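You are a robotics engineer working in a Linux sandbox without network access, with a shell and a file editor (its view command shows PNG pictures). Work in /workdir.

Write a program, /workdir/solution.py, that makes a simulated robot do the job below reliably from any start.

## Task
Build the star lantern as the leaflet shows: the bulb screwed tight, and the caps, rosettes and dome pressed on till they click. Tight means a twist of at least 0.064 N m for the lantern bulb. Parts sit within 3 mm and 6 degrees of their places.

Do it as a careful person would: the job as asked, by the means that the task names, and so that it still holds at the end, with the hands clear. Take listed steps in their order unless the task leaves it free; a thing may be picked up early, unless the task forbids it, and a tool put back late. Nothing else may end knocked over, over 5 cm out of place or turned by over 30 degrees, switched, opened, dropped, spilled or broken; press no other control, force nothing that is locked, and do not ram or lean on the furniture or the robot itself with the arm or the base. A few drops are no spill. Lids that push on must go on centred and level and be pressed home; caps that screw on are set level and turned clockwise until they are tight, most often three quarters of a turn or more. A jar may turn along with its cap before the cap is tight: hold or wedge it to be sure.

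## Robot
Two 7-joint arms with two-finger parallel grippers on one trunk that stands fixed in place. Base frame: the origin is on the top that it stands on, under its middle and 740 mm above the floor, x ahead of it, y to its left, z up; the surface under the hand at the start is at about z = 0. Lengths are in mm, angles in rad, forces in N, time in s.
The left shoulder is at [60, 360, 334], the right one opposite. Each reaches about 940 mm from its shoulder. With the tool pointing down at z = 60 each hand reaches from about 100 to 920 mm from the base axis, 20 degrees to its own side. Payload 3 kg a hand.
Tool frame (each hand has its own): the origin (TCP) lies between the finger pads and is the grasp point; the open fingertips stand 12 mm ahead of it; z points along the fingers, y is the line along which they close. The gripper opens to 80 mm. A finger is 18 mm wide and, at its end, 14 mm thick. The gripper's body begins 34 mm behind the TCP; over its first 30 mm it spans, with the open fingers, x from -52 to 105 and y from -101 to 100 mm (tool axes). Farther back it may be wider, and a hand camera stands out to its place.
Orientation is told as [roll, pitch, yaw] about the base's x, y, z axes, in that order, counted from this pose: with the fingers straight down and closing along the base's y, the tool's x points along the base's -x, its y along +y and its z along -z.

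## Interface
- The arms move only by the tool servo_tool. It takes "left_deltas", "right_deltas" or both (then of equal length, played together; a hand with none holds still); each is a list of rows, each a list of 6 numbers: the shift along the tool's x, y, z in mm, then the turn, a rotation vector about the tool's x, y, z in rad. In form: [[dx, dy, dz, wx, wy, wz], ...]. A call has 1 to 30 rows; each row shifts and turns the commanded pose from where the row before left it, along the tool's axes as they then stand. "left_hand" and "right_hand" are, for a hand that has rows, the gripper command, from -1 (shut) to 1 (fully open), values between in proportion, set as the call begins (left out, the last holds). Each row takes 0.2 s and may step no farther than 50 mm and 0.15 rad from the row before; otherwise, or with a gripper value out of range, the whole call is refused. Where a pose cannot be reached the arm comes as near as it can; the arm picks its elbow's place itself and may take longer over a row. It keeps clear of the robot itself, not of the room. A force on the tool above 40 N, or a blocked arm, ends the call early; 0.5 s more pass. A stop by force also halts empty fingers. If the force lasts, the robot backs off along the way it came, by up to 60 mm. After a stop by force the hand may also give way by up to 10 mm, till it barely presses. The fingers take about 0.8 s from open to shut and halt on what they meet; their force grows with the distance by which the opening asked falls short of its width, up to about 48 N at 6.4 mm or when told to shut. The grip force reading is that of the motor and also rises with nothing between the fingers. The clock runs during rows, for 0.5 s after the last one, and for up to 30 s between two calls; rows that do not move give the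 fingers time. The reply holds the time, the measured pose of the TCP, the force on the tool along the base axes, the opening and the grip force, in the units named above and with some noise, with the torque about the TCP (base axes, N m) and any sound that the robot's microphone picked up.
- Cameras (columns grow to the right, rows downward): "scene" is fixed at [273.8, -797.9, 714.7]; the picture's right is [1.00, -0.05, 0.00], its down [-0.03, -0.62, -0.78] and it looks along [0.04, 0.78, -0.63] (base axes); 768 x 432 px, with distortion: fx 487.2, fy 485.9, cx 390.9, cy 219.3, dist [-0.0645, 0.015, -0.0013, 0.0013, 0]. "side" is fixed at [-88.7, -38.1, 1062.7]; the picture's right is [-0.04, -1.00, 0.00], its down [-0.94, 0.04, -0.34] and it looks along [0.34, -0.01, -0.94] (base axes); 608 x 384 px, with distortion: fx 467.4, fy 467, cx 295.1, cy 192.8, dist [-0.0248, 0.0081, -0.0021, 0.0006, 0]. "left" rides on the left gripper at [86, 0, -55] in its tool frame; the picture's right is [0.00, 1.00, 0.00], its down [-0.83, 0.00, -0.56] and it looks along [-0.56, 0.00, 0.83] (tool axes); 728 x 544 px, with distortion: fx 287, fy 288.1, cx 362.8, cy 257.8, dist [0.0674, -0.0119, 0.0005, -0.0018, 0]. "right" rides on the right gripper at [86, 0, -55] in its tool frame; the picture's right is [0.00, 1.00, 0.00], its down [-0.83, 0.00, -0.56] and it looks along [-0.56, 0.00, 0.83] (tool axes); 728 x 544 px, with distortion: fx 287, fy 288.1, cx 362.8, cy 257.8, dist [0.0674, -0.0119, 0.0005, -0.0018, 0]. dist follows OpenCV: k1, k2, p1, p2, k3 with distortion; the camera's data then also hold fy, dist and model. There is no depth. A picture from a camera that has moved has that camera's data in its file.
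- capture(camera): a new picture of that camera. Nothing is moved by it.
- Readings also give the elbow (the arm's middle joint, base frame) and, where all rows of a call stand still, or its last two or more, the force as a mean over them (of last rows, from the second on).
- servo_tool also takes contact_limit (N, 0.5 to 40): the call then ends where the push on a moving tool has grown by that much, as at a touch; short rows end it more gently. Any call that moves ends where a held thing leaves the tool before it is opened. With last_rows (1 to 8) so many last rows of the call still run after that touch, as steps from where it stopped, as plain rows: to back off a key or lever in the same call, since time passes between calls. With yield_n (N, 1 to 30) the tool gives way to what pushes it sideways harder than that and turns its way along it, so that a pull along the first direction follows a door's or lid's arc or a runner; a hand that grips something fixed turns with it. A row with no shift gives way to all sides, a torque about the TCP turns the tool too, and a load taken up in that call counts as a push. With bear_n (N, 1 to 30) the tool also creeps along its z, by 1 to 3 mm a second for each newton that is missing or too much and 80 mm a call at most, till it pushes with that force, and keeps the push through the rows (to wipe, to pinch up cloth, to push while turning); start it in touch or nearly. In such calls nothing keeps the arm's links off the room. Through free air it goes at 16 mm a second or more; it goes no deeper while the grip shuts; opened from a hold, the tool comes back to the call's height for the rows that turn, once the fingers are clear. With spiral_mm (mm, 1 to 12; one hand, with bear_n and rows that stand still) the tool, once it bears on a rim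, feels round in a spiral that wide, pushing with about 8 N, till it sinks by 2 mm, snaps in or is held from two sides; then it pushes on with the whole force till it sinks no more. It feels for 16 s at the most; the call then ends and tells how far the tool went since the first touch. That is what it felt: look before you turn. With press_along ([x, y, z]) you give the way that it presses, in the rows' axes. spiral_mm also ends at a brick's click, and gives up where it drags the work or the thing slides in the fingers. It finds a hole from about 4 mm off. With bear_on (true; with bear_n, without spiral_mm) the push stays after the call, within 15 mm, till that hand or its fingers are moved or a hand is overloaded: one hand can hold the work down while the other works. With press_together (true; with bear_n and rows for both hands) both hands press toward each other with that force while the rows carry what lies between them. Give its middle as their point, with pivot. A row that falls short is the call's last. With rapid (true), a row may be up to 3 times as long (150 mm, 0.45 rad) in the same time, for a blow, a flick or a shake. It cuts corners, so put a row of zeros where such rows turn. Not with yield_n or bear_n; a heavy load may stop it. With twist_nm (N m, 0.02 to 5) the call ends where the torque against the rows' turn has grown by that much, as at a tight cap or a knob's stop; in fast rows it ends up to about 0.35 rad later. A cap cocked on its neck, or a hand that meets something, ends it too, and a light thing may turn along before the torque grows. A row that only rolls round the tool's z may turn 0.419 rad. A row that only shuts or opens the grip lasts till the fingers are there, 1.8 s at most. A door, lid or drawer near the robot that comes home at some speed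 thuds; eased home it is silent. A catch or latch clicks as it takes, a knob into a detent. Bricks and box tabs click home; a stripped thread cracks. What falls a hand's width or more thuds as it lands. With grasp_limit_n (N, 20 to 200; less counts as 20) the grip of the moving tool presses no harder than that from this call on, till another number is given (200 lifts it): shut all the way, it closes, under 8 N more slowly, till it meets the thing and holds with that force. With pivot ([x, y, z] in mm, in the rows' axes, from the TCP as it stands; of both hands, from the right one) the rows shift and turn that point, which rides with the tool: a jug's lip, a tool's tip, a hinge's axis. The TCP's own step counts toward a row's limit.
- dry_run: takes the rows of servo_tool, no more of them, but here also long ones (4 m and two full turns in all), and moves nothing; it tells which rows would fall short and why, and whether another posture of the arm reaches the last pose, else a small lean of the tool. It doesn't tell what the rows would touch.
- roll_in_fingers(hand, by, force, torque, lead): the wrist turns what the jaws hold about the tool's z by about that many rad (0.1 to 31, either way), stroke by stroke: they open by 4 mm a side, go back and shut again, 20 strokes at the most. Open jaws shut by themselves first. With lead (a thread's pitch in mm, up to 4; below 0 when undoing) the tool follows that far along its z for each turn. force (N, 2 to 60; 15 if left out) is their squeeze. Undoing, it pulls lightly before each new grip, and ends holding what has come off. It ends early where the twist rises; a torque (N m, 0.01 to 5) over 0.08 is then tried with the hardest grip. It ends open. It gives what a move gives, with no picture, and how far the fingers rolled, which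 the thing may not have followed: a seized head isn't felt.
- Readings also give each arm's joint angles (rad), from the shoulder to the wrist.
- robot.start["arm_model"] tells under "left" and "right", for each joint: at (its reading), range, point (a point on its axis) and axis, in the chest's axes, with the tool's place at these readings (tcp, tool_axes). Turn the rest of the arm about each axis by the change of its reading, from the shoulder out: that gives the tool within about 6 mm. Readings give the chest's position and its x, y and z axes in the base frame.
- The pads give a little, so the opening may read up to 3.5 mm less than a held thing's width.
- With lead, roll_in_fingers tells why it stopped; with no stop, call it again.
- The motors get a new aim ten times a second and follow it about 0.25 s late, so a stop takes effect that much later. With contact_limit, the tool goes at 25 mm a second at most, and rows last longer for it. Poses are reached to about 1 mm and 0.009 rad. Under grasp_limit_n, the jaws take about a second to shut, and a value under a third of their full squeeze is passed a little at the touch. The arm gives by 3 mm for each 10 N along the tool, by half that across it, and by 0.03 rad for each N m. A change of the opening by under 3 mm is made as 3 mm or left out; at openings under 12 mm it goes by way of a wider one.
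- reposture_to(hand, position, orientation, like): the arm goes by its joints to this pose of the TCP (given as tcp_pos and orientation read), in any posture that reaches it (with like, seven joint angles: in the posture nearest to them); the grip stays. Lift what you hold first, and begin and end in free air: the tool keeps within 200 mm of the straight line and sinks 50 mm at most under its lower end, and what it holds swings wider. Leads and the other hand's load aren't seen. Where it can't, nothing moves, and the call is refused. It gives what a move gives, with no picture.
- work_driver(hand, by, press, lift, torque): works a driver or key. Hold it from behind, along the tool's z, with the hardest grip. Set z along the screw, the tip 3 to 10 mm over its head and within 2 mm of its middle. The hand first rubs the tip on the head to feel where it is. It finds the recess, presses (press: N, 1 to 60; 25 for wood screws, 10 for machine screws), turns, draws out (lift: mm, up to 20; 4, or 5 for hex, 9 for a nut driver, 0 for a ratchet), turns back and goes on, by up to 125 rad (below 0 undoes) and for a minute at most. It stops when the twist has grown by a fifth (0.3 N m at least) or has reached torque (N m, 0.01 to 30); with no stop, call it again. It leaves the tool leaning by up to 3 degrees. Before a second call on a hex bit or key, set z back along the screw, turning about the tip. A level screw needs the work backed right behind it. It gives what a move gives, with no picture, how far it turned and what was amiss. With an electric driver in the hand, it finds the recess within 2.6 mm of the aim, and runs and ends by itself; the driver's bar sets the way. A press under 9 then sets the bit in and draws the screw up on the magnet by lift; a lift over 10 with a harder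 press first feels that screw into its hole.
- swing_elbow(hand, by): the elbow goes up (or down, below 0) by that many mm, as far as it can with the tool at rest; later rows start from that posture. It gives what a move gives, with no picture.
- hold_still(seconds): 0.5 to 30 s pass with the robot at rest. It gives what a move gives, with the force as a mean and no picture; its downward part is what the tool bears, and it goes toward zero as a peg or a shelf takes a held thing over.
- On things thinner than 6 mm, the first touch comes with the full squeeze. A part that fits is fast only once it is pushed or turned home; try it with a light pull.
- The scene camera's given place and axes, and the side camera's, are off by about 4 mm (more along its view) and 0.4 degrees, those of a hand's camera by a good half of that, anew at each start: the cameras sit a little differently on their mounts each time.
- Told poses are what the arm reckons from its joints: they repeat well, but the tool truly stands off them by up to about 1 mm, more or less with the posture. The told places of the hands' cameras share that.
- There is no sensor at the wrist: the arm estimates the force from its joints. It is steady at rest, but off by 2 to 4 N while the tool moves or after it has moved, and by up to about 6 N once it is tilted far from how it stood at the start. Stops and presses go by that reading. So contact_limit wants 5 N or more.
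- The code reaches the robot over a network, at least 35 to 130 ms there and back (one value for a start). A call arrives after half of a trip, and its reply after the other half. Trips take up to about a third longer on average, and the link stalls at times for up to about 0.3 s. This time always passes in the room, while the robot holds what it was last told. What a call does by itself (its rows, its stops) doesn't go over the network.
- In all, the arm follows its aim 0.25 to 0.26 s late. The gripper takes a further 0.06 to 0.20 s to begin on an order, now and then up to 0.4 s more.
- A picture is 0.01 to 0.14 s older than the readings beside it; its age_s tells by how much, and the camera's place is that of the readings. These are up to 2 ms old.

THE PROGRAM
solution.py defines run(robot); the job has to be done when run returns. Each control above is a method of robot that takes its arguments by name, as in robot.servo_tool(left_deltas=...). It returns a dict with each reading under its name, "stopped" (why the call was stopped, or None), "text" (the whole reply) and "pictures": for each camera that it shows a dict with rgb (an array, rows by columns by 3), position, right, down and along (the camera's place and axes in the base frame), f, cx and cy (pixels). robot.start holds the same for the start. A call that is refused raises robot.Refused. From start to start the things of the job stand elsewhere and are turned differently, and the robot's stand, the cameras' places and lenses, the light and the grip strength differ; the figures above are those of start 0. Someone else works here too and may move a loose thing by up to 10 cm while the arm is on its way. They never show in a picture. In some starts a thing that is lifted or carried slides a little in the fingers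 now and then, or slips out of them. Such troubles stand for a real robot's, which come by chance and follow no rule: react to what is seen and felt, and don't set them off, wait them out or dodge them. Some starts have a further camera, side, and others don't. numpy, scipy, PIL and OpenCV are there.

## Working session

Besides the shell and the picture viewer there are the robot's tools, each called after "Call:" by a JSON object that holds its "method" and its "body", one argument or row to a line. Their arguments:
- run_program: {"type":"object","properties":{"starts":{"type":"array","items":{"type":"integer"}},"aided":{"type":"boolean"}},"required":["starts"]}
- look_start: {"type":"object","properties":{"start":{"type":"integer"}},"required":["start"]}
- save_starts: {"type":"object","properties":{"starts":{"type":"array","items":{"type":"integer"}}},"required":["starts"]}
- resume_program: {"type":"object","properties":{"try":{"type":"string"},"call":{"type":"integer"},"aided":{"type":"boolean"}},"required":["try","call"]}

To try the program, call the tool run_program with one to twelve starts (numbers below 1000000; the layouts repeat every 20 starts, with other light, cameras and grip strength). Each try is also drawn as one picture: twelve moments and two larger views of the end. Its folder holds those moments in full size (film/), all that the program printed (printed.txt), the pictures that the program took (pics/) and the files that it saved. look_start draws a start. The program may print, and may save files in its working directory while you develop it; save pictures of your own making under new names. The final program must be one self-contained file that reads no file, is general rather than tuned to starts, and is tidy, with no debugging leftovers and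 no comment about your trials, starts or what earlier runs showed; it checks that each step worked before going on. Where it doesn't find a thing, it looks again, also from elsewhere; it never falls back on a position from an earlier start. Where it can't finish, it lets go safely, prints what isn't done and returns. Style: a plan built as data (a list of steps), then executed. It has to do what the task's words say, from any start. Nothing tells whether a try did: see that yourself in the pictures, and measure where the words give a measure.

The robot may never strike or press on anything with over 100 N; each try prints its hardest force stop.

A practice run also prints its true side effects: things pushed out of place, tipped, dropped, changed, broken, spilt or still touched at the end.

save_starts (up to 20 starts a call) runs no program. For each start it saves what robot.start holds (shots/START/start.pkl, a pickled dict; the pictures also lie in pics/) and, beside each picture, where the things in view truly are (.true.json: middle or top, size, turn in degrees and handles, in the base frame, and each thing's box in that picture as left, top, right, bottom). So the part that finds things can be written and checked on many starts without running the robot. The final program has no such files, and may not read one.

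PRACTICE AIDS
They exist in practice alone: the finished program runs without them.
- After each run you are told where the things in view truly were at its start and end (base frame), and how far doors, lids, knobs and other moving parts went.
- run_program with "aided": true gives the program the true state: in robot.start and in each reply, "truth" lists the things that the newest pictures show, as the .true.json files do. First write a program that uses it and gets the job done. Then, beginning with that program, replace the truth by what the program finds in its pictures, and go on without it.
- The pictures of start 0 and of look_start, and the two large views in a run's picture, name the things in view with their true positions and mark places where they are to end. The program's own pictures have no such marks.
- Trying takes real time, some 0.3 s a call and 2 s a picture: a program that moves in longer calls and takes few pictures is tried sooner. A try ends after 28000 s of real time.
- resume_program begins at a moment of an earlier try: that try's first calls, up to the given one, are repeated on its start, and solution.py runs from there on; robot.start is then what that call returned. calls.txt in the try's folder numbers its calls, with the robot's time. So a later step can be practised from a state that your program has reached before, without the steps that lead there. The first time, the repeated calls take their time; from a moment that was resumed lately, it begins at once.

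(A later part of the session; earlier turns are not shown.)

```bash
cd /workdir && cat dev/core.py dev/find.py
```

```text
"""Builds the star lantern with two arms and their hand cameras.

Lengths are in mm and angles in rad. A pose is a 4 x 4 matrix. An aim is where a
hand is sent: (x, y, z, yaw, lean), lean being a turn about the line along which
the fingers close that lifts the camera's side of the hand.
"""
from collections import namedtuple
from itertools import islice

import cv2
import numpy as np
from numpy.linalg import inv, norm
from scipy.spatial import ConvexHull
from scipy.spatial.transform import Rotation

TURN = 2 * np.pi


class Setback(Exception):
    """An attempt went wrong and may be made again."""


# --------------------------------------------------------------------------- geometry

def make_pose(place=(0, 0, 0), turn=(0, 0, 0)):
    pose = np.eye(4)
    pose[:3, :3] = Rotation.from_rotvec(turn).as_matrix()
    pose[:3, 3] = place
    return pose


def upright(x, y, z, yaw=0.0):
    return make_pose((x, y, z), (0, 0, yaw))


def aim_pose(aim):
    return upright(*aim[:4]) @ make_pose(turn=(0, aim[4] + np.pi, 0))


def aim_of(pose, yaw_near):
    yaw = yaw_near + wrap(np.arctan2(-pose[0, 1], pose[1, 1]) - yaw_near)
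    return np.r_[pose[:3, 3], yaw, np.arctan2(pose[2, 0], -pose[2, 2])]


def raised(aim, by):
    return aim + (0, 0, by, 0, 0)


def line(start, goal, stride=40, swing=.13):
    """Aims in even steps from behind start up to goal."""
    count = int(max(norm(goal[:3] - start[:3]) / stride, norm(goal[3:] - start[3:]) / swing)) + 1
    return list(np.linspace(start, goal, count + 1)[1:])


def apply(pose, points):
    return points @ pose[:3, :3].T + pose[:3, 3]


def yaw_of(pose):
    return np.arctan2(pose[1, 0], pose[0, 0])


def wrap(angle, period=TURN):
    return (angle + period / 2) % period - period / 2


def polar(radius, angle):
    return np.stack([radius * np.cos(angle), radius * np.sin(angle)], -1)


def lathe(profile, at=(0, 0), sides=24):
    angles = np.arange(sides) * TURN / sides
    return np.vstack([np.c_[polar(r, angles) + at, np.full(sides, z)] for r, z in profile])


def prism(corners, bottom, top):
    return np.array([[x, y, z] for z in (bottom, top) for x, y in corners], float)


def block(xs, ys, zs):
    return prism([(x, y) for x in xs for y in ys], *zs)


def hoop(section, pieces):
    return [np.array([[*polar(r, TURN * (k + end) / pieces), z] for r, z in section for end in (0, 1)])
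            for k in range(pieces)]


# --------------------------------------------------------------------------- shapes
# A shape is a list of convex solids, each (corner points, paint). Those of a part go from its foot up.

(BARE, FLOOR, BRASS, WHITE, GREEN, RED, ORANGE, YELLOW, BLUE, PURPLE, HOLE, STEEL, TABLE, TRAY, UNSEEN,
 TABLE_UNDER_CAST) = range(16)

# Weights of red, green and blue under which a paint stands out from what lies around it.
PAINT_KEYS = {BRASS: (1, 0, -1), WHITE: (2, -2, 0), GREEN: (-1, 1, 0), RED: (1, -.5, -.5),
              ORANGE: (1, 0, -1), YELLOW: (.5, .5, -1), BLUE: (-1, 0, 1), PURPLE: (.3, -1, .7)}

# Hue (degrees), saturation and value between which a paint is seen.
PAINT_RANGES = {BRASS: ((29, 62), (.48, 1), (.1, 1)), YELLOW: ((31, 62), (.55, 1), (.15, 1)),
                RED: ((-20, 10), (.5, 1), (.08, 1)), ORANGE: ((11, 30), (.6, 1), (.12, 1)),
                GREEN: ((105, 165), (.52, 1), (.05, 1)), BLUE: ((205, 243), (.5, 1), (.1, 1)),
                PURPLE: ((248, 300), (.38, 1), (.1, 1)), TABLE: ((100, 175), (.14, .5), (.12, 1)),
                TABLE_UNDER_CAST: ((65, 195), (.1, .55), (.12, 1))}

TABLE_TINT = np.array([.77, 1, .84])

TRAY_Z, RIM_Z, FLOOR_Z = 4.0, 14.0, 14.5
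FRAME_RADIUS, STAR_RADIUS, TALL_PEG_RADIUS, SHORT_PEG_RADIUS = 126, 115.5, 57.9, 85.9
LEAFLET_WIDTH = 400
ARM_FEET = [np.array([(0, 200), (135, 200), (135, 850), (0, 850)]) * (1, side) for side in (1, -1)]


def frame_shape():
    """The frame about its middle, with x toward the hanging loop."""
    solids = [(lathe([(120, FLOOR_Z)], sides=40), FLOOR), (lathe([(12, FLOOR_Z), (12, 27)]), UNSEEN)]
    brass = hoop([(118.8, FLOOR_Z), (124.4, 20.7), (125.8, 20), (125.8, 10.7)], 60)
    brass += hoop([(20.1, FLOOR_Z), (20.1, 22.7), (21.3, 22.7), (23.6, 20.4), (23.6, FLOOR_Z)], 24)
    for k in range(5):
        first, last = polar(STAR_RADIUS, k * TURN / 5), polar(STAR_RADIUS, (k + 2) * TURN / 5)
        across = (first + last) / norm(first + last)
        knots = np.linspace(first, last, 6)
        section = ((1.3, FLOOR_Z), (1.3, 18.4), (.4, 21))
        brass += [np.array([[*(end + side * half * across), z] for end in knots[j:j + 2]
                            for side in (1, -1) for half, z in section]) for j in range(5)]
        for radius, angle, top in ((TALL_PEG_RADIUS, k, 43), (SHORT_PEG_RADIUS, k + .5, 24.9)):
            brass.append(lathe([(2.8, FLOOR_Z), (2.8, top - 2.3), (1.6, top)],
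                               polar(radius, angle * TURN / 5), 12))
    return solids + [(points, BRASS) for points in brass]


def hole(z, radius=3.3):
    return lathe([(radius, z)], sides=12), HOLE


def point_shape(paint):
    """A star point about the foot of its hole, with x toward its tip."""
    return [hole(0), (prism([(48.7, 0), (-19.5, 22.8), (-19.5, -22.8)], 0, 6.9), paint),
            (lathe([(10.1, 6.9), (10.1, 20.1)]), paint), hole(20.1)]


def rosette_shape():
    """A rosette about the middle of its foot, with x toward a lobe."""
    lobe = ((0, 0), (17.7, -1), (20, -.28), (20.7, 0), (20, .28), (17.7, 1))
    lobes = [prism([polar(r, (k + share / 2) * TURN / 10) for r, share in lobe], 0, 16) for k in range(10)]
    return [hole(0), *((points, GREEN) for points in lobes), (lathe([(6.9, 16), (6.4, 18.2)]), BRASS)]


def finger_shape(opening):
    """What the hand hides from its own camera, in the tool frame."""
    solids = [block((-20, 22), (-100, 100), (-70, -35))]
    for side in (1, -1):
        solids.append(block((-10.5, 10.5), side * (opening / 2 + np.array([-1.5, 16])), (-11, 13)))
        solids.append(np.array([(x, side * (opening / 2 + y), z) for x in (-12, 12)
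                                for y, z in ((0, -10), (17, 0), (0, -40), (29, -30), (29, -40))]))
    return [(points, UNSEEN) for points in solids]


def placed(shape, pose):
    return [(apply(pose, points), paint) for points, paint in shape]


FRAME = frame_shape()
LOOP = [(points + (132.5, 0, 0), BRASS) for points in hoop([(7.5, 12), (7.5, 14), (10.5, 14), (10.5, 12)], 12)]
POST = [(points, UNSEEN) for points in (lathe([(54, 0), (54, 62)]), block((-100, 78), (-31, 31), (0, 120)),
                                        block((-100, 25), (-25, 25), (0, 1000)))]
CAP_SHAPE = [hole(0), (lathe([(7.8, 0), (7.8, 12.9), (6.9, 15), (3, 17)]), BRASS)]
BULB_SHAPE = [(lathe([(5.8, 1), (5.8, 13.4)]), STEEL),
              (lathe([(11.4, 13.4), (12.6, 15.2), (12.6, 30.4), (10, 35.7), (4, 37.6)]), WHITE)]
DOME_SHAPE = [hole(0, 23.5)] + [(lathe(profile, sides=36), paint) for profile, paint in (
    ([(27.6, 0), (27.6, 1.5)], BRASS), ([(27, 2.5), (27, 45)], WHITE), ([(27.8, 45), (27.8, 46.5)], BRASS),
    ([(26.4, 46.5), (22.5, 50.4), (15, 52.5), (5, 53.5)], WHITE))]


# --------------------------------------------------------------------------- pictures
# A map shows the table from above with a cell for each mm, and is indexed [y, x].

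MAP_CORNER, MAP_SIZE = np.array([0, -850]), (850, 1700)


def cell_of(places):
    cells = np.clip(np.round(places[..., :2] - MAP_CORNER), 0, np.subtract(MAP_SIZE, 1)).astype(int)
    return cells[..., 1], cells[..., 0]


def disc(radius):
    return cv2.getStructuringElement(cv2.MORPH_ELLIPSE, (2 * radius + 1,) * 2)


class View:
    """An undistorted picture with its camera's pose and the solids that hide parts of it."""

    def __init__(self, picture, mount, hidden=(), gains=(1, 1, 1)):
        self.focal = np.array([picture["f"], picture.get("fy", picture["f"])])
        self.centre = np.array([picture["cx"], picture["cy"]])
        height, width = picture["rgb"].shape[:2]
        self.lens = lens = np.eye(3)
        lens[[0, 1], [0, 1]], lens[:2, 2] = self.focal, self.centre
        bend = np.array(picture.get("dist", np.zeros(5)), float)
        cols, rows = cv2.initUndistortRectifyMap(lens, bend, None, lens, (width, height), cv2.CV_32FC1)
        straight = cv2.remap(picture["rgb"] * np.float32(gains), cols, rows, cv2.INTER_CUBIC)
        self.rgb = cv2.GaussianBlur(straight.clip(0, 255), (0, 0), .7)
        self.valid = (cols > 3) & (cols < width - 4) & (rows > 3) & (rows < height - 4)
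        axes = np.transpose([picture["right"], picture["down"], picture["along"]])
        self.told = make_pose(picture["position"], Rotation.from_matrix(axes).as_rotvec())
        self.pose = self.told @ mount
        self.hidden = list(hidden)

    def pixels(self, seen):
        """Pixels of points given in the camera's frame."""
        return seen[:, :2] / np.maximum(seen[:, 2:], 1e-3) * self.focal + self.centre

    def shows(self, paint, shade=False):
        """Where the picture has the colour of a paint. With shade, white that lies in shadow counts too."""
        red, green, blue = cv2.split(self.rgb)
        hue, saturation, value = cv2.split(cv2.cvtColor(self.rgb / 255, cv2.COLOR_RGB2HSV))
        if paint == WHITE:
            lit = (saturation < .33) & (value > .3) & ((red > .96 * green) & (red > .97 * blue) | (red > 215))
            return lit | shade & (saturation < .4) & (value > .08) & (red > .88 * green) & (red > 1.03 * blue)
        if paint == TRAY:
            return ~self.shows(TABLE) & ((value < .2) | (value < .6) & (saturation < .4) & (blue > red))
        low, high = np.transpose(PAINT_RANGES[paint])
        return cv2.inRange(cv2.merge([(hue + 30) % 360 - 30, saturation, value]), low, high) > 0

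    def from_above(self, mask, z):
        """A mask of the picture laid on the map, taking all that it shows to be at height z."""
        plane = (inv(self.pose) @ upright(*MAP_CORNER, z))[:3, [0, 1, 3]]
        flags = cv2.INTER_LINEAR | cv2.WARP_INVERSE_MAP
        return cv2.warpPerspective(mask.astype(np.uint8) * 255, self.lens @ plane, MAP_SIZE, flags=flags) > 127

    def paint(self, solids):
        """Draws solids, the lowest first. Returns the paint at each pixel and each solid's outline."""
        solids = list(solids)
        order = sorted(range(len(solids)), key=lambda k: solids[k][0][:, 2].max())
        solids += self.hidden
        order += range(len(order), len(solids))
        canvas, outlines, to_camera = np.zeros(self.valid.shape, np.uint8), {}, inv(self.pose)
        for k in order:
            seen = apply(to_camera, solids[k][0])
            if seen[:, 2].min() > 10:
                corners = self.pixels(seen)
                outlines[k] = cv2.convexHull(corners.astype(np.float32), returnPoints=False)[:, 0]
                cv2.fillConvexPoly(canvas, np.round(corners[outlines[k]] * 16).astype(np.int32), solids[k][1], 8, 4)
        canvas[~self.valid] = UNSEEN
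        return canvas, outlines


def read_at(image, pixels, method=cv2.INTER_LINEAR, outside=0):
    pixels = pixels.astype(np.float32)
    return cv2.remap(image, pixels[..., 0], pixels[..., 1], method, borderValue=outside)


def outline_samples(view, shape, pose, others, spacing=4):
    """Points of the shape's visible outline: their place on the shape, pixel, outward normal and paint."""
    canvas, outlines = view.paint(placed(shape, pose) + list(others))
    to_camera, rows = inv(view.pose) @ pose, [np.zeros((0, 6))]
    for k, (points, paint) in enumerate(shape):
        if k in outlines and paint in PAINT_KEYS:
            corners = points[np.r_[outlines[k], outlines[k][0]]]
            sides = np.diff(view.pixels(apply(to_camera, corners)), axis=0)
            lengths = norm(sides, axis=1) + 1e-9
            ends = np.r_[0, np.cumsum(lengths)]
            stations = np.arange(spacing / 2, ends[-1], max(spacing, ends[-1] / 400))
            side = np.searchsorted(ends, stations) - 1
            spots = np.transpose([np.interp(stations, ends, axis) for axis in corners.T])
            normals = sides[side, ::-1] * (1, -1) / lengths[side, None]
            rows.append(np.c_[spots, normals, np.full(len(side), paint)])
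    rows = np.vstack(rows)
    spots, normals, paints = rows[:, :3], rows[:, 3:5], rows[:, 5].astype(int)
    pixels = view.pixels(apply(to_camera, spots))
    if len(rows):
        probes = pixels[:, None] + normals[:, None] * np.array([-.8, 1.8, 3])[:, None]
        drawn = read_at(canvas, probes, cv2.INTER_NEAREST, UNSEEN)
        inside, beyond = drawn[:, 0], drawn[:, 1:]
        plain = (beyond == BARE) | (beyond == FLOOR) & (paints != WHITE)[:, None]
        keep = (inside == paints) & (plain | np.isin(beyond, (GREEN, WHITE)) & (paints == BRASS)[:, None]).all(1)
        spots, pixels, normals, paints = spots[keep], pixels[keep], normals[keep], paints[keep]
    return spots, pixels, normals, paints


def edge_offsets(view, pixels, normals, paints, reach):
    """How far outward of each sample its paint ends in the picture (pixels), and where that was found."""
    steps = np.arange(-reach - 1, reach + 1.01, .5)
    colours = read_at(view.rgb, pixels[:, None] + normals[:, None] * steps[:, None])
    light = colours.sum(2) + 45
    key = (colours * np.array([PAINT_KEYS[paint] for paint in paints])[:, None]).sum(2) / light
    key += (paints == WHITE)[:, None] * np.log(light) / 3
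    fall, steps = key[:, :-2] - key[:, 2:], steps[1:-1]
    score = fall.clip(0) * norm(colours[:, :-2] - colours[:, 2:], axis=2)
    peak = np.argmax((score * np.exp(-.5 * (steps / reach) ** 2))[:, 1:-1], 1) + 1
    each = np.arange(len(peak))
    before, at, after = score[each, peak - 1], score[each, peak], score[each, peak + 1]
    found = (at >= before) & (at >= after) & (fall[each, peak] > .012)
    return steps[peak] + .25 * (before - after) / np.minimum(before - 2 * at + after, -1e-9), found


Fit = namedtuple("Fit", "pose mount matched share")


def fit(views, shape, pose, slack, others=(), reaches=(9, 6, 4, 3, 3), mount_slack=np.zeros(6)):
    """Moves a shape until its outline lies on the edges in the pictures.

    slack tells how far the shape may be off along and about its own axes, and mount_slack
    the same for the camera on its hand. Returns the pose, the camera's correction, and the
    number and share of outline samples that lie on an edge.
    """
    slack = np.maximum(np.r_[slack, mount_slack], 1e-6)
    mount, moved, matched, total = inv(views[0].told) @ views[0].pose, np.zeros(12), 0, 0
    for reach in reaches:
        slopes, misses, total = [np.zeros((0, 12))], [np.zeros(0)], 0
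        for view in views:
            spots, pixels, normals, paints = outline_samples(view, shape, pose, others)
            total += len(spots)
            if len(spots):
                offsets, found = edge_offsets(view, pixels, normals, paints, reach)
                to_camera = inv(view.pose) @ pose
                seen, gain = apply(to_camera, spots), normals * view.focal
                pull = np.c_[gain, -(gain * seen[:, :2]).sum(1) / seen[:, 2]] / seen[:, 2:]
                own = pull @ to_camera[:3, :3]
                slopes.append(np.c_[own, np.cross(spots, own), -pull, -np.cross(seen, pull)][found] * slack)
                misses.append(offsets[found])
        slopes, misses, step = np.vstack(slopes), np.concatenate(misses), np.zeros(12)
        for softness in (reach, reach / 2, reach / 4, reach / 4):
            weighted = slopes.T * (.5 / (1 + ((misses - slopes @ step) / softness) ** 2))
            step = np.linalg.solve(weighted @ slopes + np.eye(12), weighted @ misses - moved)
        matched = int((np.abs(misses - slopes @ step) < 1.5).sum())
        moved, step = moved + step, step * slack
        pose, mount = pose @ make_pose(step[:3], step[3:6]), mount @ make_pose(step[6:9], step[9:])
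        for view in views:
            view.pose = view.told @ mount
    return Fit(pose, mount, matched, matched / max(total, 1))


def coverage(view, shape, pose, paint, others=(), shade=False):
    """The share of the shape's visible paint that has its colour in the picture, and its area (pixels)."""
    others = [(points, UNSEEN if other == paint else other) for points, other in others]
    drawn = view.paint(placed(shape, pose) + others)[0] == paint
    return (view.shows(paint, shade) & drawn).sum() / max(drawn.sum(), 1), drawn.sum()


# --------------------------------------------------------------------------- parts

# width: across the grip. tips, top: heights of the gripping fingertips and of the part's top
# over its foot. turns: in how many even turns it fits its seat. squeeze: the grip's force in N.
# steady: the tilt from which it still falls back on its foot.
Part = namedtuple("Part", "name shape paint width tips top turns squeeze steady")

BULB = Part("bulb", BULB_SHAPE, WHITE, 25, 14, 37.8, 20, 20, .2)
CAP = Part("cap", CAP_SHAPE, BRASS, 15.6, 3.5, 17, 20, 50, .56)
ROSETTE = Part("rosette", rosette_shape(), GREEN, 40, 8.5, 20, 10, 40, .83)
DOME = Part("dome", DOME_SHAPE, WHITE, 55, 32.3, 54.6, 20, 30, .59)
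POINTS = [Part(name + " point", point_shape(paint), paint, 20, 8.5, 20, 1, 35, .59) for name, paint in
          (("red", RED), ("yellow", YELLOW), ("blue", BLUE), ("orange", ORANGE), ("purple", PURPLE))]
PARTS = [DOME, *POINTS, ROSETTE, BULB, CAP]
BULB_LEAD, BULB_TORQUE = 2, .08


# --------------------------------------------------------------------------- finding things

FRAME_SLACK = (5, 5, 1, .003, .003, .05)
WIDE_REACHES = (14, 9, 6, 4, 3, 3)


def fit_frame(views, pose, others=()):
    """The frame's pose if it lies near the given one, else None."""
    found = fit(views, FRAME, upright(*pose[:2, 3], 0, yaw_of(pose)), FRAME_SLACK, others, WIDE_REACHES)
    return found.pose if found.share > .6 and found.matched > 150 else None


def find_frame(view, others=()):
    """Finds the frame by its ring and its star. Any of the five tips may come out as the loop's."""
    brass = view.from_above(view.shows(BRASS), 19).astype(np.float32)
    offsets = np.arange(-64, 65) * 2
    ring = (np.abs(np.hypot(*np.meshgrid(offsets, offsets)) - 122.5) < 4).astype(np.float32)
    score = cv2.filter2D(cv2.blur(brass, (3, 3))[::2, ::2], -1, ring / ring.sum(), borderType=cv2.BORDER_CONSTANT)
    centre = np.array(cv2.minMaxLoc(score)[3]) * 2 + MAP_CORNER
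    tips = np.arange(5) * TURN / 5
    ribs = np.linspace(polar(STAR_RADIUS, tips), polar(STAR_RADIUS, tips + 2 * TURN / 5), 80).reshape(-1, 2)
    ribs, brass = np.c_[ribs, np.zeros(len(ribs))], cv2.blur(brass, (5, 5))
    poses = [upright(*centre, 0, yaw) for yaw in np.linspace(0, TURN / 5, 72)]
    return fit_frame([view], max(poses, key=lambda pose: brass[cell_of(apply(pose, ribs))].sum()), others)


def turn_to_loop(views, pose):
    """Turns the frame's pose to the tip that has the hanging loop. None if no view shows it clearly."""
    turns = [upright(0, 0, 0, k * TURN / 5) for k in range(5)]
    brass, area = np.zeros(5), np.zeros(5)
    for view in views:
        refitted = fit_frame([view], pose)
        here = pose if refitted is None else refitted
        seen = np.array([coverage(view, LOOP, here @ turn, BRASS, placed(FRAME, here)) for turn in turns])
        brass, area = brass + seen.prod(1), area + seen[:, 1]
    shares = brass / (area + 30)
    second, best = np.sort(shares)[-2:]
    return pose @ turns[np.argmax(shares)] if best > max(.15, 2.5 * second) else None


def find_leaflet(views, frame):
    """The standing leaflet as a flight of blocks, found by its white lower edge behind the frame."""
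    edge = np.zeros(MAP_SIZE[::-1], bool)
    for view in views:
        free = view.paint(placed(FRAME, frame))[0] == BARE
        paper, table = (view.from_above(view.shows(paint) & free, 0) for paint in (WHITE, TABLE))
        edge |= np.roll(paper, -2, 1) & np.roll(paper, -5, 1) & np.roll(table, 3, 1) & np.roll(table, 7, 1)
    spots = np.argwhere(edge)[:, ::-1] + MAP_CORNER - frame[:2, 3]
    spots = spots[(spots[:, 0] > 100) & (spots[:, 0] < 330) & (np.abs(spots[:, 1]) < 400)]
    lines = [(np.histogram(spots @ polar(1, yaw), 90, (60, 420))[0], yaw) for yaw in np.arange(-.5, .5, .01)]
    counts, yaw = max(lines, key=lambda found: found[0].max())
    if counts.max() < 100:
        return []
    distance = 62 + 4 * np.argmax(counts)
    along = spots[np.abs(spots @ polar(1, yaw) - distance) < 4] @ polar(1, yaw + TURN / 4)
    first, last = np.quantile(along, (.01, .99))
    spare = 15 + max(0, LEAFLET_WIDTH - (last - first))
    steps = [(block((distance + 12 * k, distance + 240), (first - spare, last + spare), (0, 20 * (k + 1))), UNSEEN)
             for k in range(13)]
    return placed(steps, upright(*frame[:2, 3], 0, yaw))


class Ground:
    """Maps of the table: where it is bare, and how high the trays make it. Earlier maps fill what the view misses."""

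    def __init__(self, view, scenery, earlier=None):
        free, in_view = view.paint(scenery)[0] == BARE, view.from_above(view.paint([])[0] == BARE, TRAY_Z)
        self.seen = cv2.erode(in_view.astype(np.uint8), disc(30)) > 0
        self.bare = view.from_above(view.shows(TABLE) & free, 0)
        dark = view.from_above(view.shows(TRAY) & free, RIM_Z / 2).astype(np.uint8)
        if earlier:
            self.bare |= earlier.bare & ~self.seen
            dark |= earlier.trays & ~self.seen
        trays = np.zeros_like(dark)
        for outline in cv2.findContours(cv2.morphologyEx(dark, cv2.MORPH_OPEN, disc(5)),
                                        cv2.RETR_EXTERNAL, cv2.CHAIN_APPROX_SIMPLE)[0]:
            if cv2.contourArea(outline) > 10000:
                cv2.fillConvexPoly(trays, cv2.convexHull(outline), 1)
        self.trays = trays > 0
        self.table = np.zeros_like(trays)
        patches = cv2.morphologyEx(self.bare.astype(np.uint8), cv2.MORPH_OPEN, disc(10))
        if patches.any():
            cv2.fillConvexPoly(self.table, cv2.convexHull(cv2.findNonZero(patches)), 1)
        for foot in ARM_FEET:
            cv2.fillConvexPoly(self.table, (foot - MAP_CORNER).astype(np.int32), 0)
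        self.heights = (trays * RIM_Z - cv2.erode(trays, disc(10)) * (RIM_Z - TRAY_Z)).astype(np.float32)


def blobs(mask, least, most):
    """The places (x, y) in each patch of a map's mask whose area lies between least and most."""
    mask = cv2.morphologyEx(mask.astype(np.uint8), cv2.MORPH_OPEN, disc(2))
    for outline in cv2.findContours(mask, cv2.RETR_EXTERNAL, cv2.CHAIN_APPROX_NONE)[0]:
        if least < cv2.contourArea(outline) < most:
            moments = cv2.moments(outline)
            yield np.array([moments["m10"], moments["m01"]]) / moments["m00"] + MAP_CORNER, outline[:, 0] + MAP_CORNER


def footprint(part):
    return cv2.contourArea(cv2.convexHull(np.vstack([points[:, :2] for points, _ in part.shape]).astype(np.float32)))


def find_parts(view, ground, scenery):
    """The loose parts in a view from above, as (part, pose)."""
    found, others = [], list(scenery)
    support = cv2.dilate((ground.bare | ground.trays).astype(np.uint8), disc(2))
    for part in PARTS:
        mask, area = view.shows(part.paint) & (view.paint(others)[0] == BARE), footprint(part)
        for middle, rim in blobs(view.from_above(mask, TRAY_Z + .6 * part.top), .5 * area, 2.5 * area):
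            radii = norm(rim - middle, axis=1)
            around, compact = rim + 10 * (rim - middle) / radii[:, None], radii.max() < 1.7 * np.sqrt(area)
            if not (compact and support[cell_of(around)].mean() > .5 and ground.table[cell_of(rim)].all()):
                continue
            tip = rim[np.argmax(radii)] - middle
            yaws = np.arctan2(tip[1], tip[0]) + (np.array([0, .21, -.21]) if part is ROSETTE else np.zeros(1))
            z = TRAY_Z * ground.trays[cell_of(middle)]
            fits = [fit([view], part.shape, upright(*middle, z, yaw), (8, 8, 0, 0, 0, .2), others) for yaw in yaws]
            best = max(fits, key=lambda each: each.matched)
            if best.share > .4 and coverage(view, part.shape, best.pose, part.paint, others, shade=True)[0] > .6:
                found.append((part, best.pose))
                others += placed(part.shape, best.pose)
    return found


def unexplained(view, paint, known):
    """For each pixel: 1 if it shows the paint and nothing known does so there, -1 if it shows another, else 0."""
    canvas, shown = view.paint(known)[0], view.shows(paint, shade=True)
    alike = [other for other in np.unique(canvas) if other != BARE and shown[canvas == other].mean() > .4]
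    explained = cv2.dilate(np.isin(canvas, alike).astype(np.uint8), disc(1)) > 0
    if paint == WHITE and FLOOR in alike:
        red, green, _ = cv2.split(cv2.GaussianBlur(view.rgb + 1, (0, 0), 1.2))
        whiter = green / red > np.median((green / red)[shown & (canvas == FLOOR)]) + .017
        explained &= ~whiter | (red > 240) | (canvas == WHITE)
    return np.where(shown, ~explained, -1) * (canvas != UNSEEN)


def find_strays(view, ground, part, known):
    """Places on the table where a view shows the part's colour unaccounted for."""
    patches = view.from_above(unexplained(view, part.paint, known) > 0, 20) & cv2.erode(ground.table, disc(25))
    return [middle for middle, _ in blobs(patches, .15 * footprint(part), 4 * footprint(part))]


def silhouette_cover(views, shape, main_paint, known, floor):
    """A function that tells for a pose of the shape how much unexplained paint it covers, and its area (pixels)."""
    gains = [{paint: unexplained(view, paint, known) for paint in (BRASS, main_paint)} for view in views]
    for view, gain in zip(views, gains):
        own, light = (gain[main_paint] > 0).astype(np.float32), view.rgb.max(2)
        dark = light < (.42 * cv2.dilate(own * light, np.ones((81, 81))) if main_paint == WHITE else 36)
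        gain[HOLE] = np.where(dark & (cv2.morphologyEx(own, cv2.MORPH_CLOSE, disc(10)) > 0), 3, gain[main_paint])
        if main_paint == WHITE:
            grey = view.shows(TRAY).astype(np.float32)
            gain[STEEL] = grey * (cv2.blur(grey, (101, 101)) < .2) - own - view.shows(TABLE)
            gain[BRASS] = np.where(gain[BRASS] > 0, 3, gain[WHITE])
    corners, ends = np.vstack([points for points, _ in shape]), np.cumsum([len(points) for points, _ in shape])
    solids = [(slice(end - len(points), end), paint) for end, (points, paint) in zip(ends, shape)]
    cameras = [inv(view.pose) for view in views]

    def cover(pose):
        gained = area = 0
        for view, camera, gain in zip(views, cameras, gains):
            seen = camera @ pose
            pixels = view.pixels(apply(seen, corners)).clip(1, np.subtract(view.valid.shape[::-1], 2))
            left, top, width, height = cv2.boundingRect(pixels.astype(np.float32))
            canvas, pixels = np.zeros((height, width), np.uint8), ((pixels - (left, top)) * 16).astype(np.int32)
            for points, paint in solids[::1 if seen[:3, 2] @ seen[:3, 3] < 0 else -1]:
                cv2.fillConvexPoly(canvas, cv2.convexHull(pixels[points]), paint, 8, 4)
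            gained += sum(gain[paint][top:top + height, left:left + width][canvas == paint].sum() for paint in gain)
            area += cv2.countNonZero(canvas)
        places = apply(pose, corners)
        sunk = (floor[cell_of(places)] - places[:, 2]).max()
        return gained - .03 * area * max(sunk - .5, 0), area

    return cover


def search_pose(views, part, spot, known, floor):
    """The pose, however tipped, of a part that lies near the spot. None if the views don't show one."""
    foot, rng = upright(0, 0, -part.top / 2), np.random.default_rng(0)
    cover = silhouette_cover(views, placed(part.shape, foot), part.paint, known, floor)

    def climb(pose, shift, tries):
        best = cover(pose)[0], pose
        for step in rng.normal(size=(tries, 6)) * rng.uniform(size=(tries, 1)) * shift:
            moved = best[1] @ make_pose(step[:3], step[3:] * 2 / part.width)
            best = max(best, (cover(moved)[0], moved), key=lambda tried: tried[0])
        return best

    poses = [upright(*spot, floor[cell_of(spot)] + .6 * part.top)]
    for shifts in ((8, 5, 3, 2), (2.5, 2, 1.5, 1.5, 1, 1, .7)):
        poses = poses[:1] + [make_pose(poses[0][:3, 3], turn) for turn in Rotation.random(128, rng).as_rotvec()]
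        for shift in shifts:
            ranked = sorted((climb(pose, shift, 3000 // len(poses)) for pose in poses), key=lambda tried: -tried[0])
            poses = [pose for _, pose in ranked[:len(ranked) // 2]]
            poses += [poses[0] @ make_pose((0, 0, -share * part.top), (np.pi, 0, 0)) for share in (0, .65)]
    pose, (gained, area) = poses[0], cover(poses[0])
    lies_on_table = abs(pose[2, 2]) < .3 and pose[2, 3] < TRAY_Z + part.width / 2 + 2
    if lies_on_table:
        pose = pose @ make_pose(turn=pose[2, 2] * np.cross(pose[2, :3], (0, 0, 1)))
    return pose @ foot if gained > .18 * area and norm(pose[:3, 3] - (*spot, 30)) < 70 else None
```

```bash
cd /workdir && cat dev/arm.py
```

```text
# --------------------------------------------------------------------------- clearance

def filled(xs, ys, zs, step):
    axes = [np.linspace(low, high, int(abs(high - low) / step) + 2) for low, high in (xs, ys, zs)]
    return np.stack(np.meshgrid(*axes), -1).reshape(-1, 3)


HAND_POINTS = np.vstack([filled((-23, 31), (-102, 102), (-95, -34), 8), filled((-53, -23), (-32, 32), (-100, -36), 8),
                         filled((31, 106), (-25, 25), (-85, -36), 8), filled((-62, 62), (-62, 62), (-320, -100), 30)])
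HAND_HEEL = np.array([-53, 0, -36])
FINGER_POINTS = np.vstack([filled((-9, 9), (0, 14), (0, 12), 4), filled((-10, 10), (0, 21), (-12, 0), 5),
                           filled((-12, 12), (0, 29), (-34, -12), 6)])
LEANS = np.radians([0, 12, 22, 30, 36, 42, 48, 53])
PINCH_LEANS = np.radians([-24, -12, 0, 15, 30, 44, 66])
STEEPEST_SEATING, EASY_SET_DOWN, STEEPEST_SET_DOWN = np.radians([37, 44, 62])
FINGER_PLAY, PINCH_PLAY = 11, 7


def hand_points(opening, load=None):
    """Points that fill the hand and what it holds, in the tool frame."""
    finger = FINGER_POINTS + (0, opening / 2, 0)
    points = [HAND_POINTS, finger, finger * (1, -1, 1)]
    if load:
        points += [corners for corners, _ in placed([hole(0)] + load.part.shape, load.pose)]
    return np.vstack(points)


def tip_drop(lean):
    """How far the lowest corner of the fingers lies under the TCP."""
    return 12 * np.cos(lean) + 9 * abs(np.sin(lean))


def skin(shape):
    """Points strewn closely over the solids of a shape."""
    faces = np.vstack([points[ConvexHull(points).simplices] for points, paint in shape if paint != HOLE])
    points = np.linspace(faces, np.roll(faces, 1, 1), 40).reshape(-1, 3)
    return points[np.unique((points / 1.5).round(), axis=0, return_index=True)[1]]


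def judge_pinch(points):
    """How the jaws would meet points given in the tool frame: middle, width and cost. None if they wouldn't hold."""
    x, y, z = points.T
    between, near = points[(np.abs(x) < 8) & (np.abs(z) < 10.5)], y[(np.abs(x) < 12) & (z < 14)]
    if len(between) < 20 or z.min() < -30:
        return None
    sides = between[:, 1].min(), between[:, 1].max()
    width = sides[1] - sides[0]
    first, second = (between[np.abs(between[:, 1] - side) < 1].mean(0)[::2] for side in sides)
    taper, skew = np.ptp(near) - width, norm(first - second) / (width + 1)
    if taper > 2.5 or skew > .35 or not 6 < width < 70:
        return None
    return np.mean(sides), width, taper + 3 * skew + (norm(first + second) / 18) ** 3


def righting_lean(part, hold):
    """The lean at which a part held so stands most upright on the table, and the tilt that it then keeps.

    The hand leans steeply only as far as the part hangs lower than the hand's heel.
    """
    axis, corners = hold[:3, 2], apply(hold, np.vstack([points for points, _ in part.shape]))
    wanted = np.clip(np.arctan2(axis[0], -axis[2]), PINCH_LEANS[0], STEEPEST_SET_DOWN)
    leans = np.linspace(min(wanted, EASY_SET_DOWN), wanted, 19)
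    ups = np.array([np.sin(leans), 0 * leans, -np.cos(leans)])
    best = np.flatnonzero((corners @ ups).min(0) < HAND_HEEL @ ups - 2).max(initial=0)
    return leans[best], np.arccos(np.clip(axis @ ups[:, best], -1, 1))


def tilt_cost(part, tilt):
    """What it costs to let go of a part at this tilt. Unless it falls upright, it is best laid flat on its side."""
    if tilt < part.steady:
        return 3 * max(tilt, part.steady / 4)
    return 3 * (max(part.steady, .6) + .3 + abs(tilt - TURN / 4))


class Obstacles:
    """A map of heights that the hand has to stay above."""
    MARGINS = (2, 5, 9)

    def __init__(self, ground, solids):
        heights = ground.heights.copy()
        for points, _ in sorted(solids, key=lambda solid: solid[0][:, 2].max()):
            outline = cv2.convexHull(np.round(points[:, :2] - MAP_CORNER).astype(np.int32))
            cv2.fillConvexPoly(heights, outline, float(points[:, 2].max()))
        self.widened = [cv2.dilate(heights, disc(margin)) for margin in self.MARGINS]

    def margin(self, points, aims, headroom=1):
        """The sideways room (mm) that the points keep at all the aims; 0 if they touch something."""
        places = np.vstack([apply(aim_pose(aim), points) for aim in aims])
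        cells, z = cell_of(places), places[:, 2] - headroom
        return max([0] + [margin for margin, heights in zip(self.MARGINS, self.widened) if (z > heights[cells]).all()])


# --------------------------------------------------------------------------- arms

Load = namedtuple("Load", "part pose")
STILL = [[0.0] * 6]


class Arm:
    """One arm with its gripper and camera."""

    def __init__(self, robot, side):
        model = robot.start["arm_model"][side]
        self.robot, self.side, self.sign = robot, side, 1 if side == "left" else -1
        self.shoulder = np.add(model["point"][1], robot.start["chest position"])
        self.yaw_range = np.sort(np.multiply(model["range"][6], self.sign)) + (.35, -.35)
        self.mount, self.gains, self.calibrated = np.eye(4), np.ones(3), False
        self.load, self.clicks, self.trail = None, 0, []
        self.read(robot.start)
        self.sent = self.pose.copy()

    def read(self, reply):
        side = self.side
        self.pose = make_pose(reply[side + "_tcp_pos"])
        self.pose[:3, :3] = Rotation.from_euler("xyz", reply[side + "_orientation"]).as_matrix() * (-1, 1, -1)
        self.opening, self.push = reply[side + "_gripper_width"], reply[side + "_ft_force"][2]
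        self.elbow = np.array(reply[side + "_elbow"])
        return reply

    def call(self, control, **arguments):
        """Uses one of the robot's controls and listens for a click."""
        try:
            reply = getattr(self.robot, control)(**arguments)
        except self.robot.Refused as refusal:
            raise Setback("the robot refused: %s" % refusal)
        heard = [text for text in reply["text"].splitlines() if text.startswith("heard")]
        self.clicks += any("snap" in text or "click" in text for text in heard)
        return reply

    @property
    def aim(self):
        """Where the hand was last sent."""
        return self.aim_for(self.sent)

    @property
    def z(self):
        return self.pose[2, 3]

    # What the arm can reach

    def azimuth(self, place):
        return np.arctan2(place[1] - self.shoulder[1], place[0] - self.shoulder[0])

    def aim_for(self, pose):
        """The aim for a pose of the tool, with the yaw that the wrist can take."""
        return aim_of(pose, self.azimuth(pose[:2, 3]) + self.yaw_range.mean())

    def twist(self, aim):
        return aim[3] - self.azimuth(aim)

    def wrist(self, aim):
        """About where the forearm ends."""
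        back = -aim_pose(aim)[:3, 2]
        inward = np.r_[-polar(1, self.azimuth(aim)), 0]
        inward -= back * (back @ inward)
        return aim[:3] + 210 * back + 88 * inward / norm(inward)

    def stretch(self, aim):
        """How far the wrist is from the shoulder. The elbow folds no closer than 213 mm."""
        return norm(self.wrist(aim) - self.shoulder)

    def may_reach(self, aim):
        return self.yaw_range[0] < self.twist(aim) < self.yaw_range[1] and self.stretch(aim) > 205

    def outward(self, aim):
        """The aim, moved away from the arm's foot until the elbow has room."""
        aim = aim.copy()
        while self.stretch(aim) < 232:
            aim[:2] += polar(5, self.azimuth(aim))
        return aim

    def reaches(self, *ways):
        """Whether the robot expects to get along these ways, one after the other."""
        aims = [aim for way in ways for aim in way[::-1][::-(-len(way) * len(ways) // 28)][::-1]]
        try:
            return "every row is in reach" in self.call("dry_run", **{self.side + "_deltas": self.rows(aims)})["text"]
        except Setback:
            return False

    # Moving

    def rows(self, aims):
        """Rows that lead through the aims, rounded as the robot takes them."""
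        rows, pose = [], self.sent
        for aim in aims:
            step = inv(pose) @ aim_pose(aim)
            shift, turn = step[:3, 3].round(1), Rotation.from_matrix(step[:3, :3]).as_rotvec().round(3)
            rows.append([*shift.tolist(), *turn.tolist()])
            pose = pose @ make_pose(shift, turn)
        return rows

    def servo(self, rows, opening=None, **options):
        options[self.side + "_deltas"] = rows
        if opening is not None:
            options[self.side + "_hand"] = float(np.clip(opening / 40 - 1, -1, 1))
        reply = self.read(self.call("servo_tool", **options))
        for row in rows:
            self.sent = self.sent @ make_pose(row[:3], row[3:])
        return reply["stopped"] or ("out of reach" if "out of reach" in reply["text"] else None)

    def catch_up(self):
        """Corrects the reckoned command by the measured pose: large differences fully, small ones in part."""
        shift = self.pose[:3, 3] - self.sent[:3, 3]
        turn = Rotation.from_matrix(self.sent[:3, :3].T @ self.pose[:3, :3]).as_rotvec()
        self.sent = self.sent @ make_pose(turn=turn * (1 if norm(turn) > .012 else .25))
        self.sent[:3, 3] += shift * np.where(np.abs(shift) > 1.5, 1, .25)

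    def move(self, aims, stride=45, **options):
        """Moves through the aims in straight lines. Returns why it was stopped, or None."""
        aims = [step for start, goal in zip([self.aim, *aims], aims) for step in line(start, goal, stride, .135)]
        rows, stopped = self.rows(aims) + STILL, None
        while rows and not stopped:
            stopped, rows = self.servo(rows[:30], **options), rows[30:]
        self.catch_up()
        return stopped

    def go(self, aims, **options):
        """Moves through free air, and makes sure that the hand and its load arrive."""
        stopped = self.move(aims, **options)
        if not stopped and norm(self.aim[:3] - aims[-1][:3]) > 1.5:
            stopped = self.move(aims[-1:], **options)
        self.check_load()
        if stopped or norm(self.aim[:3] - aims[-1][:3]) > 4:
            raise Setback("the %s hand didn't get where it was sent" % self.side)
        if len(aims) > 2:
            self.trail = aims[:-1]

    def back_off(self):
        """Gets away from whatever the hand was doing: upward, or else back the way it came."""
        if not self.load:
            self.open(min(80, self.opening + FINGER_PLAY))
        if self.move([raised(self.aim, 30), self.outward(raised(self.aim, 60))], stride=15):
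            self.move(self.trail[::-1])

    def lift_elbow(self):
        """Swings the elbow back up if it has sagged to one side."""
        if abs((self.elbow - self.shoulder)[:2] @ polar(1, self.azimuth(self.aim) + TURN / 4)) > 80:
            self.read(self.call("swing_elbow", hand=self.side, by=100))
            self.catch_up()

    def approach(self, way, **options):
        """Goes along a way, and on its last leg feels for anything unforeseen."""
        self.go(way[:-1], **options)
        self.go(way[-1:], stride=10, contact_limit=12)

    def creep(self, goal, limit=8, stride=2.5):
        """Goes slowly to the goal or till something is touched. Returns how far from it the hand stopped."""
        for _ in range(2):
            touched = self.move([goal], stride, contact_limit=limit)
            if touched:
                self.sent[2, 3] = self.z
            if touched or norm(self.pose[:3, 3] - goal[:3]) < 6:
                break
        self.check_load()
        return norm(self.pose[:3, 3] - goal[:3])

    def lower(self, low, high, limit, stride):
        """Goes straight down to the height low or till a touch. One above high counts only if it repeats."""
        last = np.inf
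        while True:
            self.creep(raised(self.aim, low - self.aim[2]), limit, stride)
            if not high < self.z < last - 1.5:
                return
            last = self.z

    def press(self, force, lowest):
        """Pushes down in short steps till a click, the force or the lowest height, then eases off."""
        clicks, most, stopped = self.clicks, self.push + force, None
        while not stopped and self.clicks == clicks and self.push < most and lowest < self.z < self.aim[2] + 16:
            stopped = self.servo(self.rows([raised(self.aim, -1.5)]) + STILL)
        if stopped:
            self.sent = self.pose.copy()
        else:
            self.move([raised(self.aim, self.z - self.aim[2])])

    def feel_for_hole(self):
        """Bears down and searches in a spiral. True if the load sank or is held from its sides."""
        outcome = self.servo(STILL * 5, bear_n=9, spiral_mm=4, press_along=(-self.pose[2, :3]).tolist())
        self.sent = self.pose.copy()
        self.check_load()
        return "it sank" in str(outcome)

    def wiggle(self, swing, force=10):
        """Bears down while the load is rocked about its axis and moved in a small circle."""
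        pivot = upright(*(self.pose @ self.load.pose)[:3, 3])
        turns = [upright(*polar(.7, k * TURN / 6), 0, swing * np.sin(k * TURN / 8) * (k + 8) / 32) for k in range(24)]
        aims = [self.aim_for(pivot @ turn @ inv(pivot) @ self.sent) for turn in turns] + [self.aim]
        self.servo(STILL * 2 + self.rows(aims), bear_n=force, press_along=(-self.pose[2, :3]).tolist())
        self.catch_up()
        self.check_load()

    def roll(self, angle, torque):
        """Turns what stands between the fingers along its thread. True if the twist reached the torque."""
        reply = self.call("roll_in_fingers", hand=self.side, by=angle, force=10, torque=torque, lead=BULB_LEAD)
        self.read(reply)
        self.sent = self.pose.copy()
        return "torque asked for" in reply["text"]

    # Fingers and camera

    def open(self, opening):
        self.load = None
        self.servo(STILL * 3, opening)
        self.catch_up()

    def shut(self, squeeze):
        self.servo(STILL * 7, 0, grasp_limit_n=squeeze)
        self.catch_up()

    def check_load(self):
        if self.load and self.opening < self.load.part.width - 5:
            name, self.load = self.load.part.name, None
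            raise Setback("the %s left the fingers" % name)

    def carried(self):
        return placed(self.load.part.shape, self.pose @ self.load.pose) if self.load else []

    def look(self):
        picture = self.call("capture", camera=self.side)["pictures"][self.side]
        return View(picture, self.mount, placed(finger_shape(self.opening), self.pose), self.gains)

    def balance_colours(self):
        """Takes the camera's colour cast out by the table's colour."""
        view = self.look()
        table = view.rgb[view.shows(TABLE_UNDER_CAST)]
        if len(table) > 10000:
            tint = np.median(table, 0)
            self.gains *= TABLE_TINT * tint[1] / tint
```

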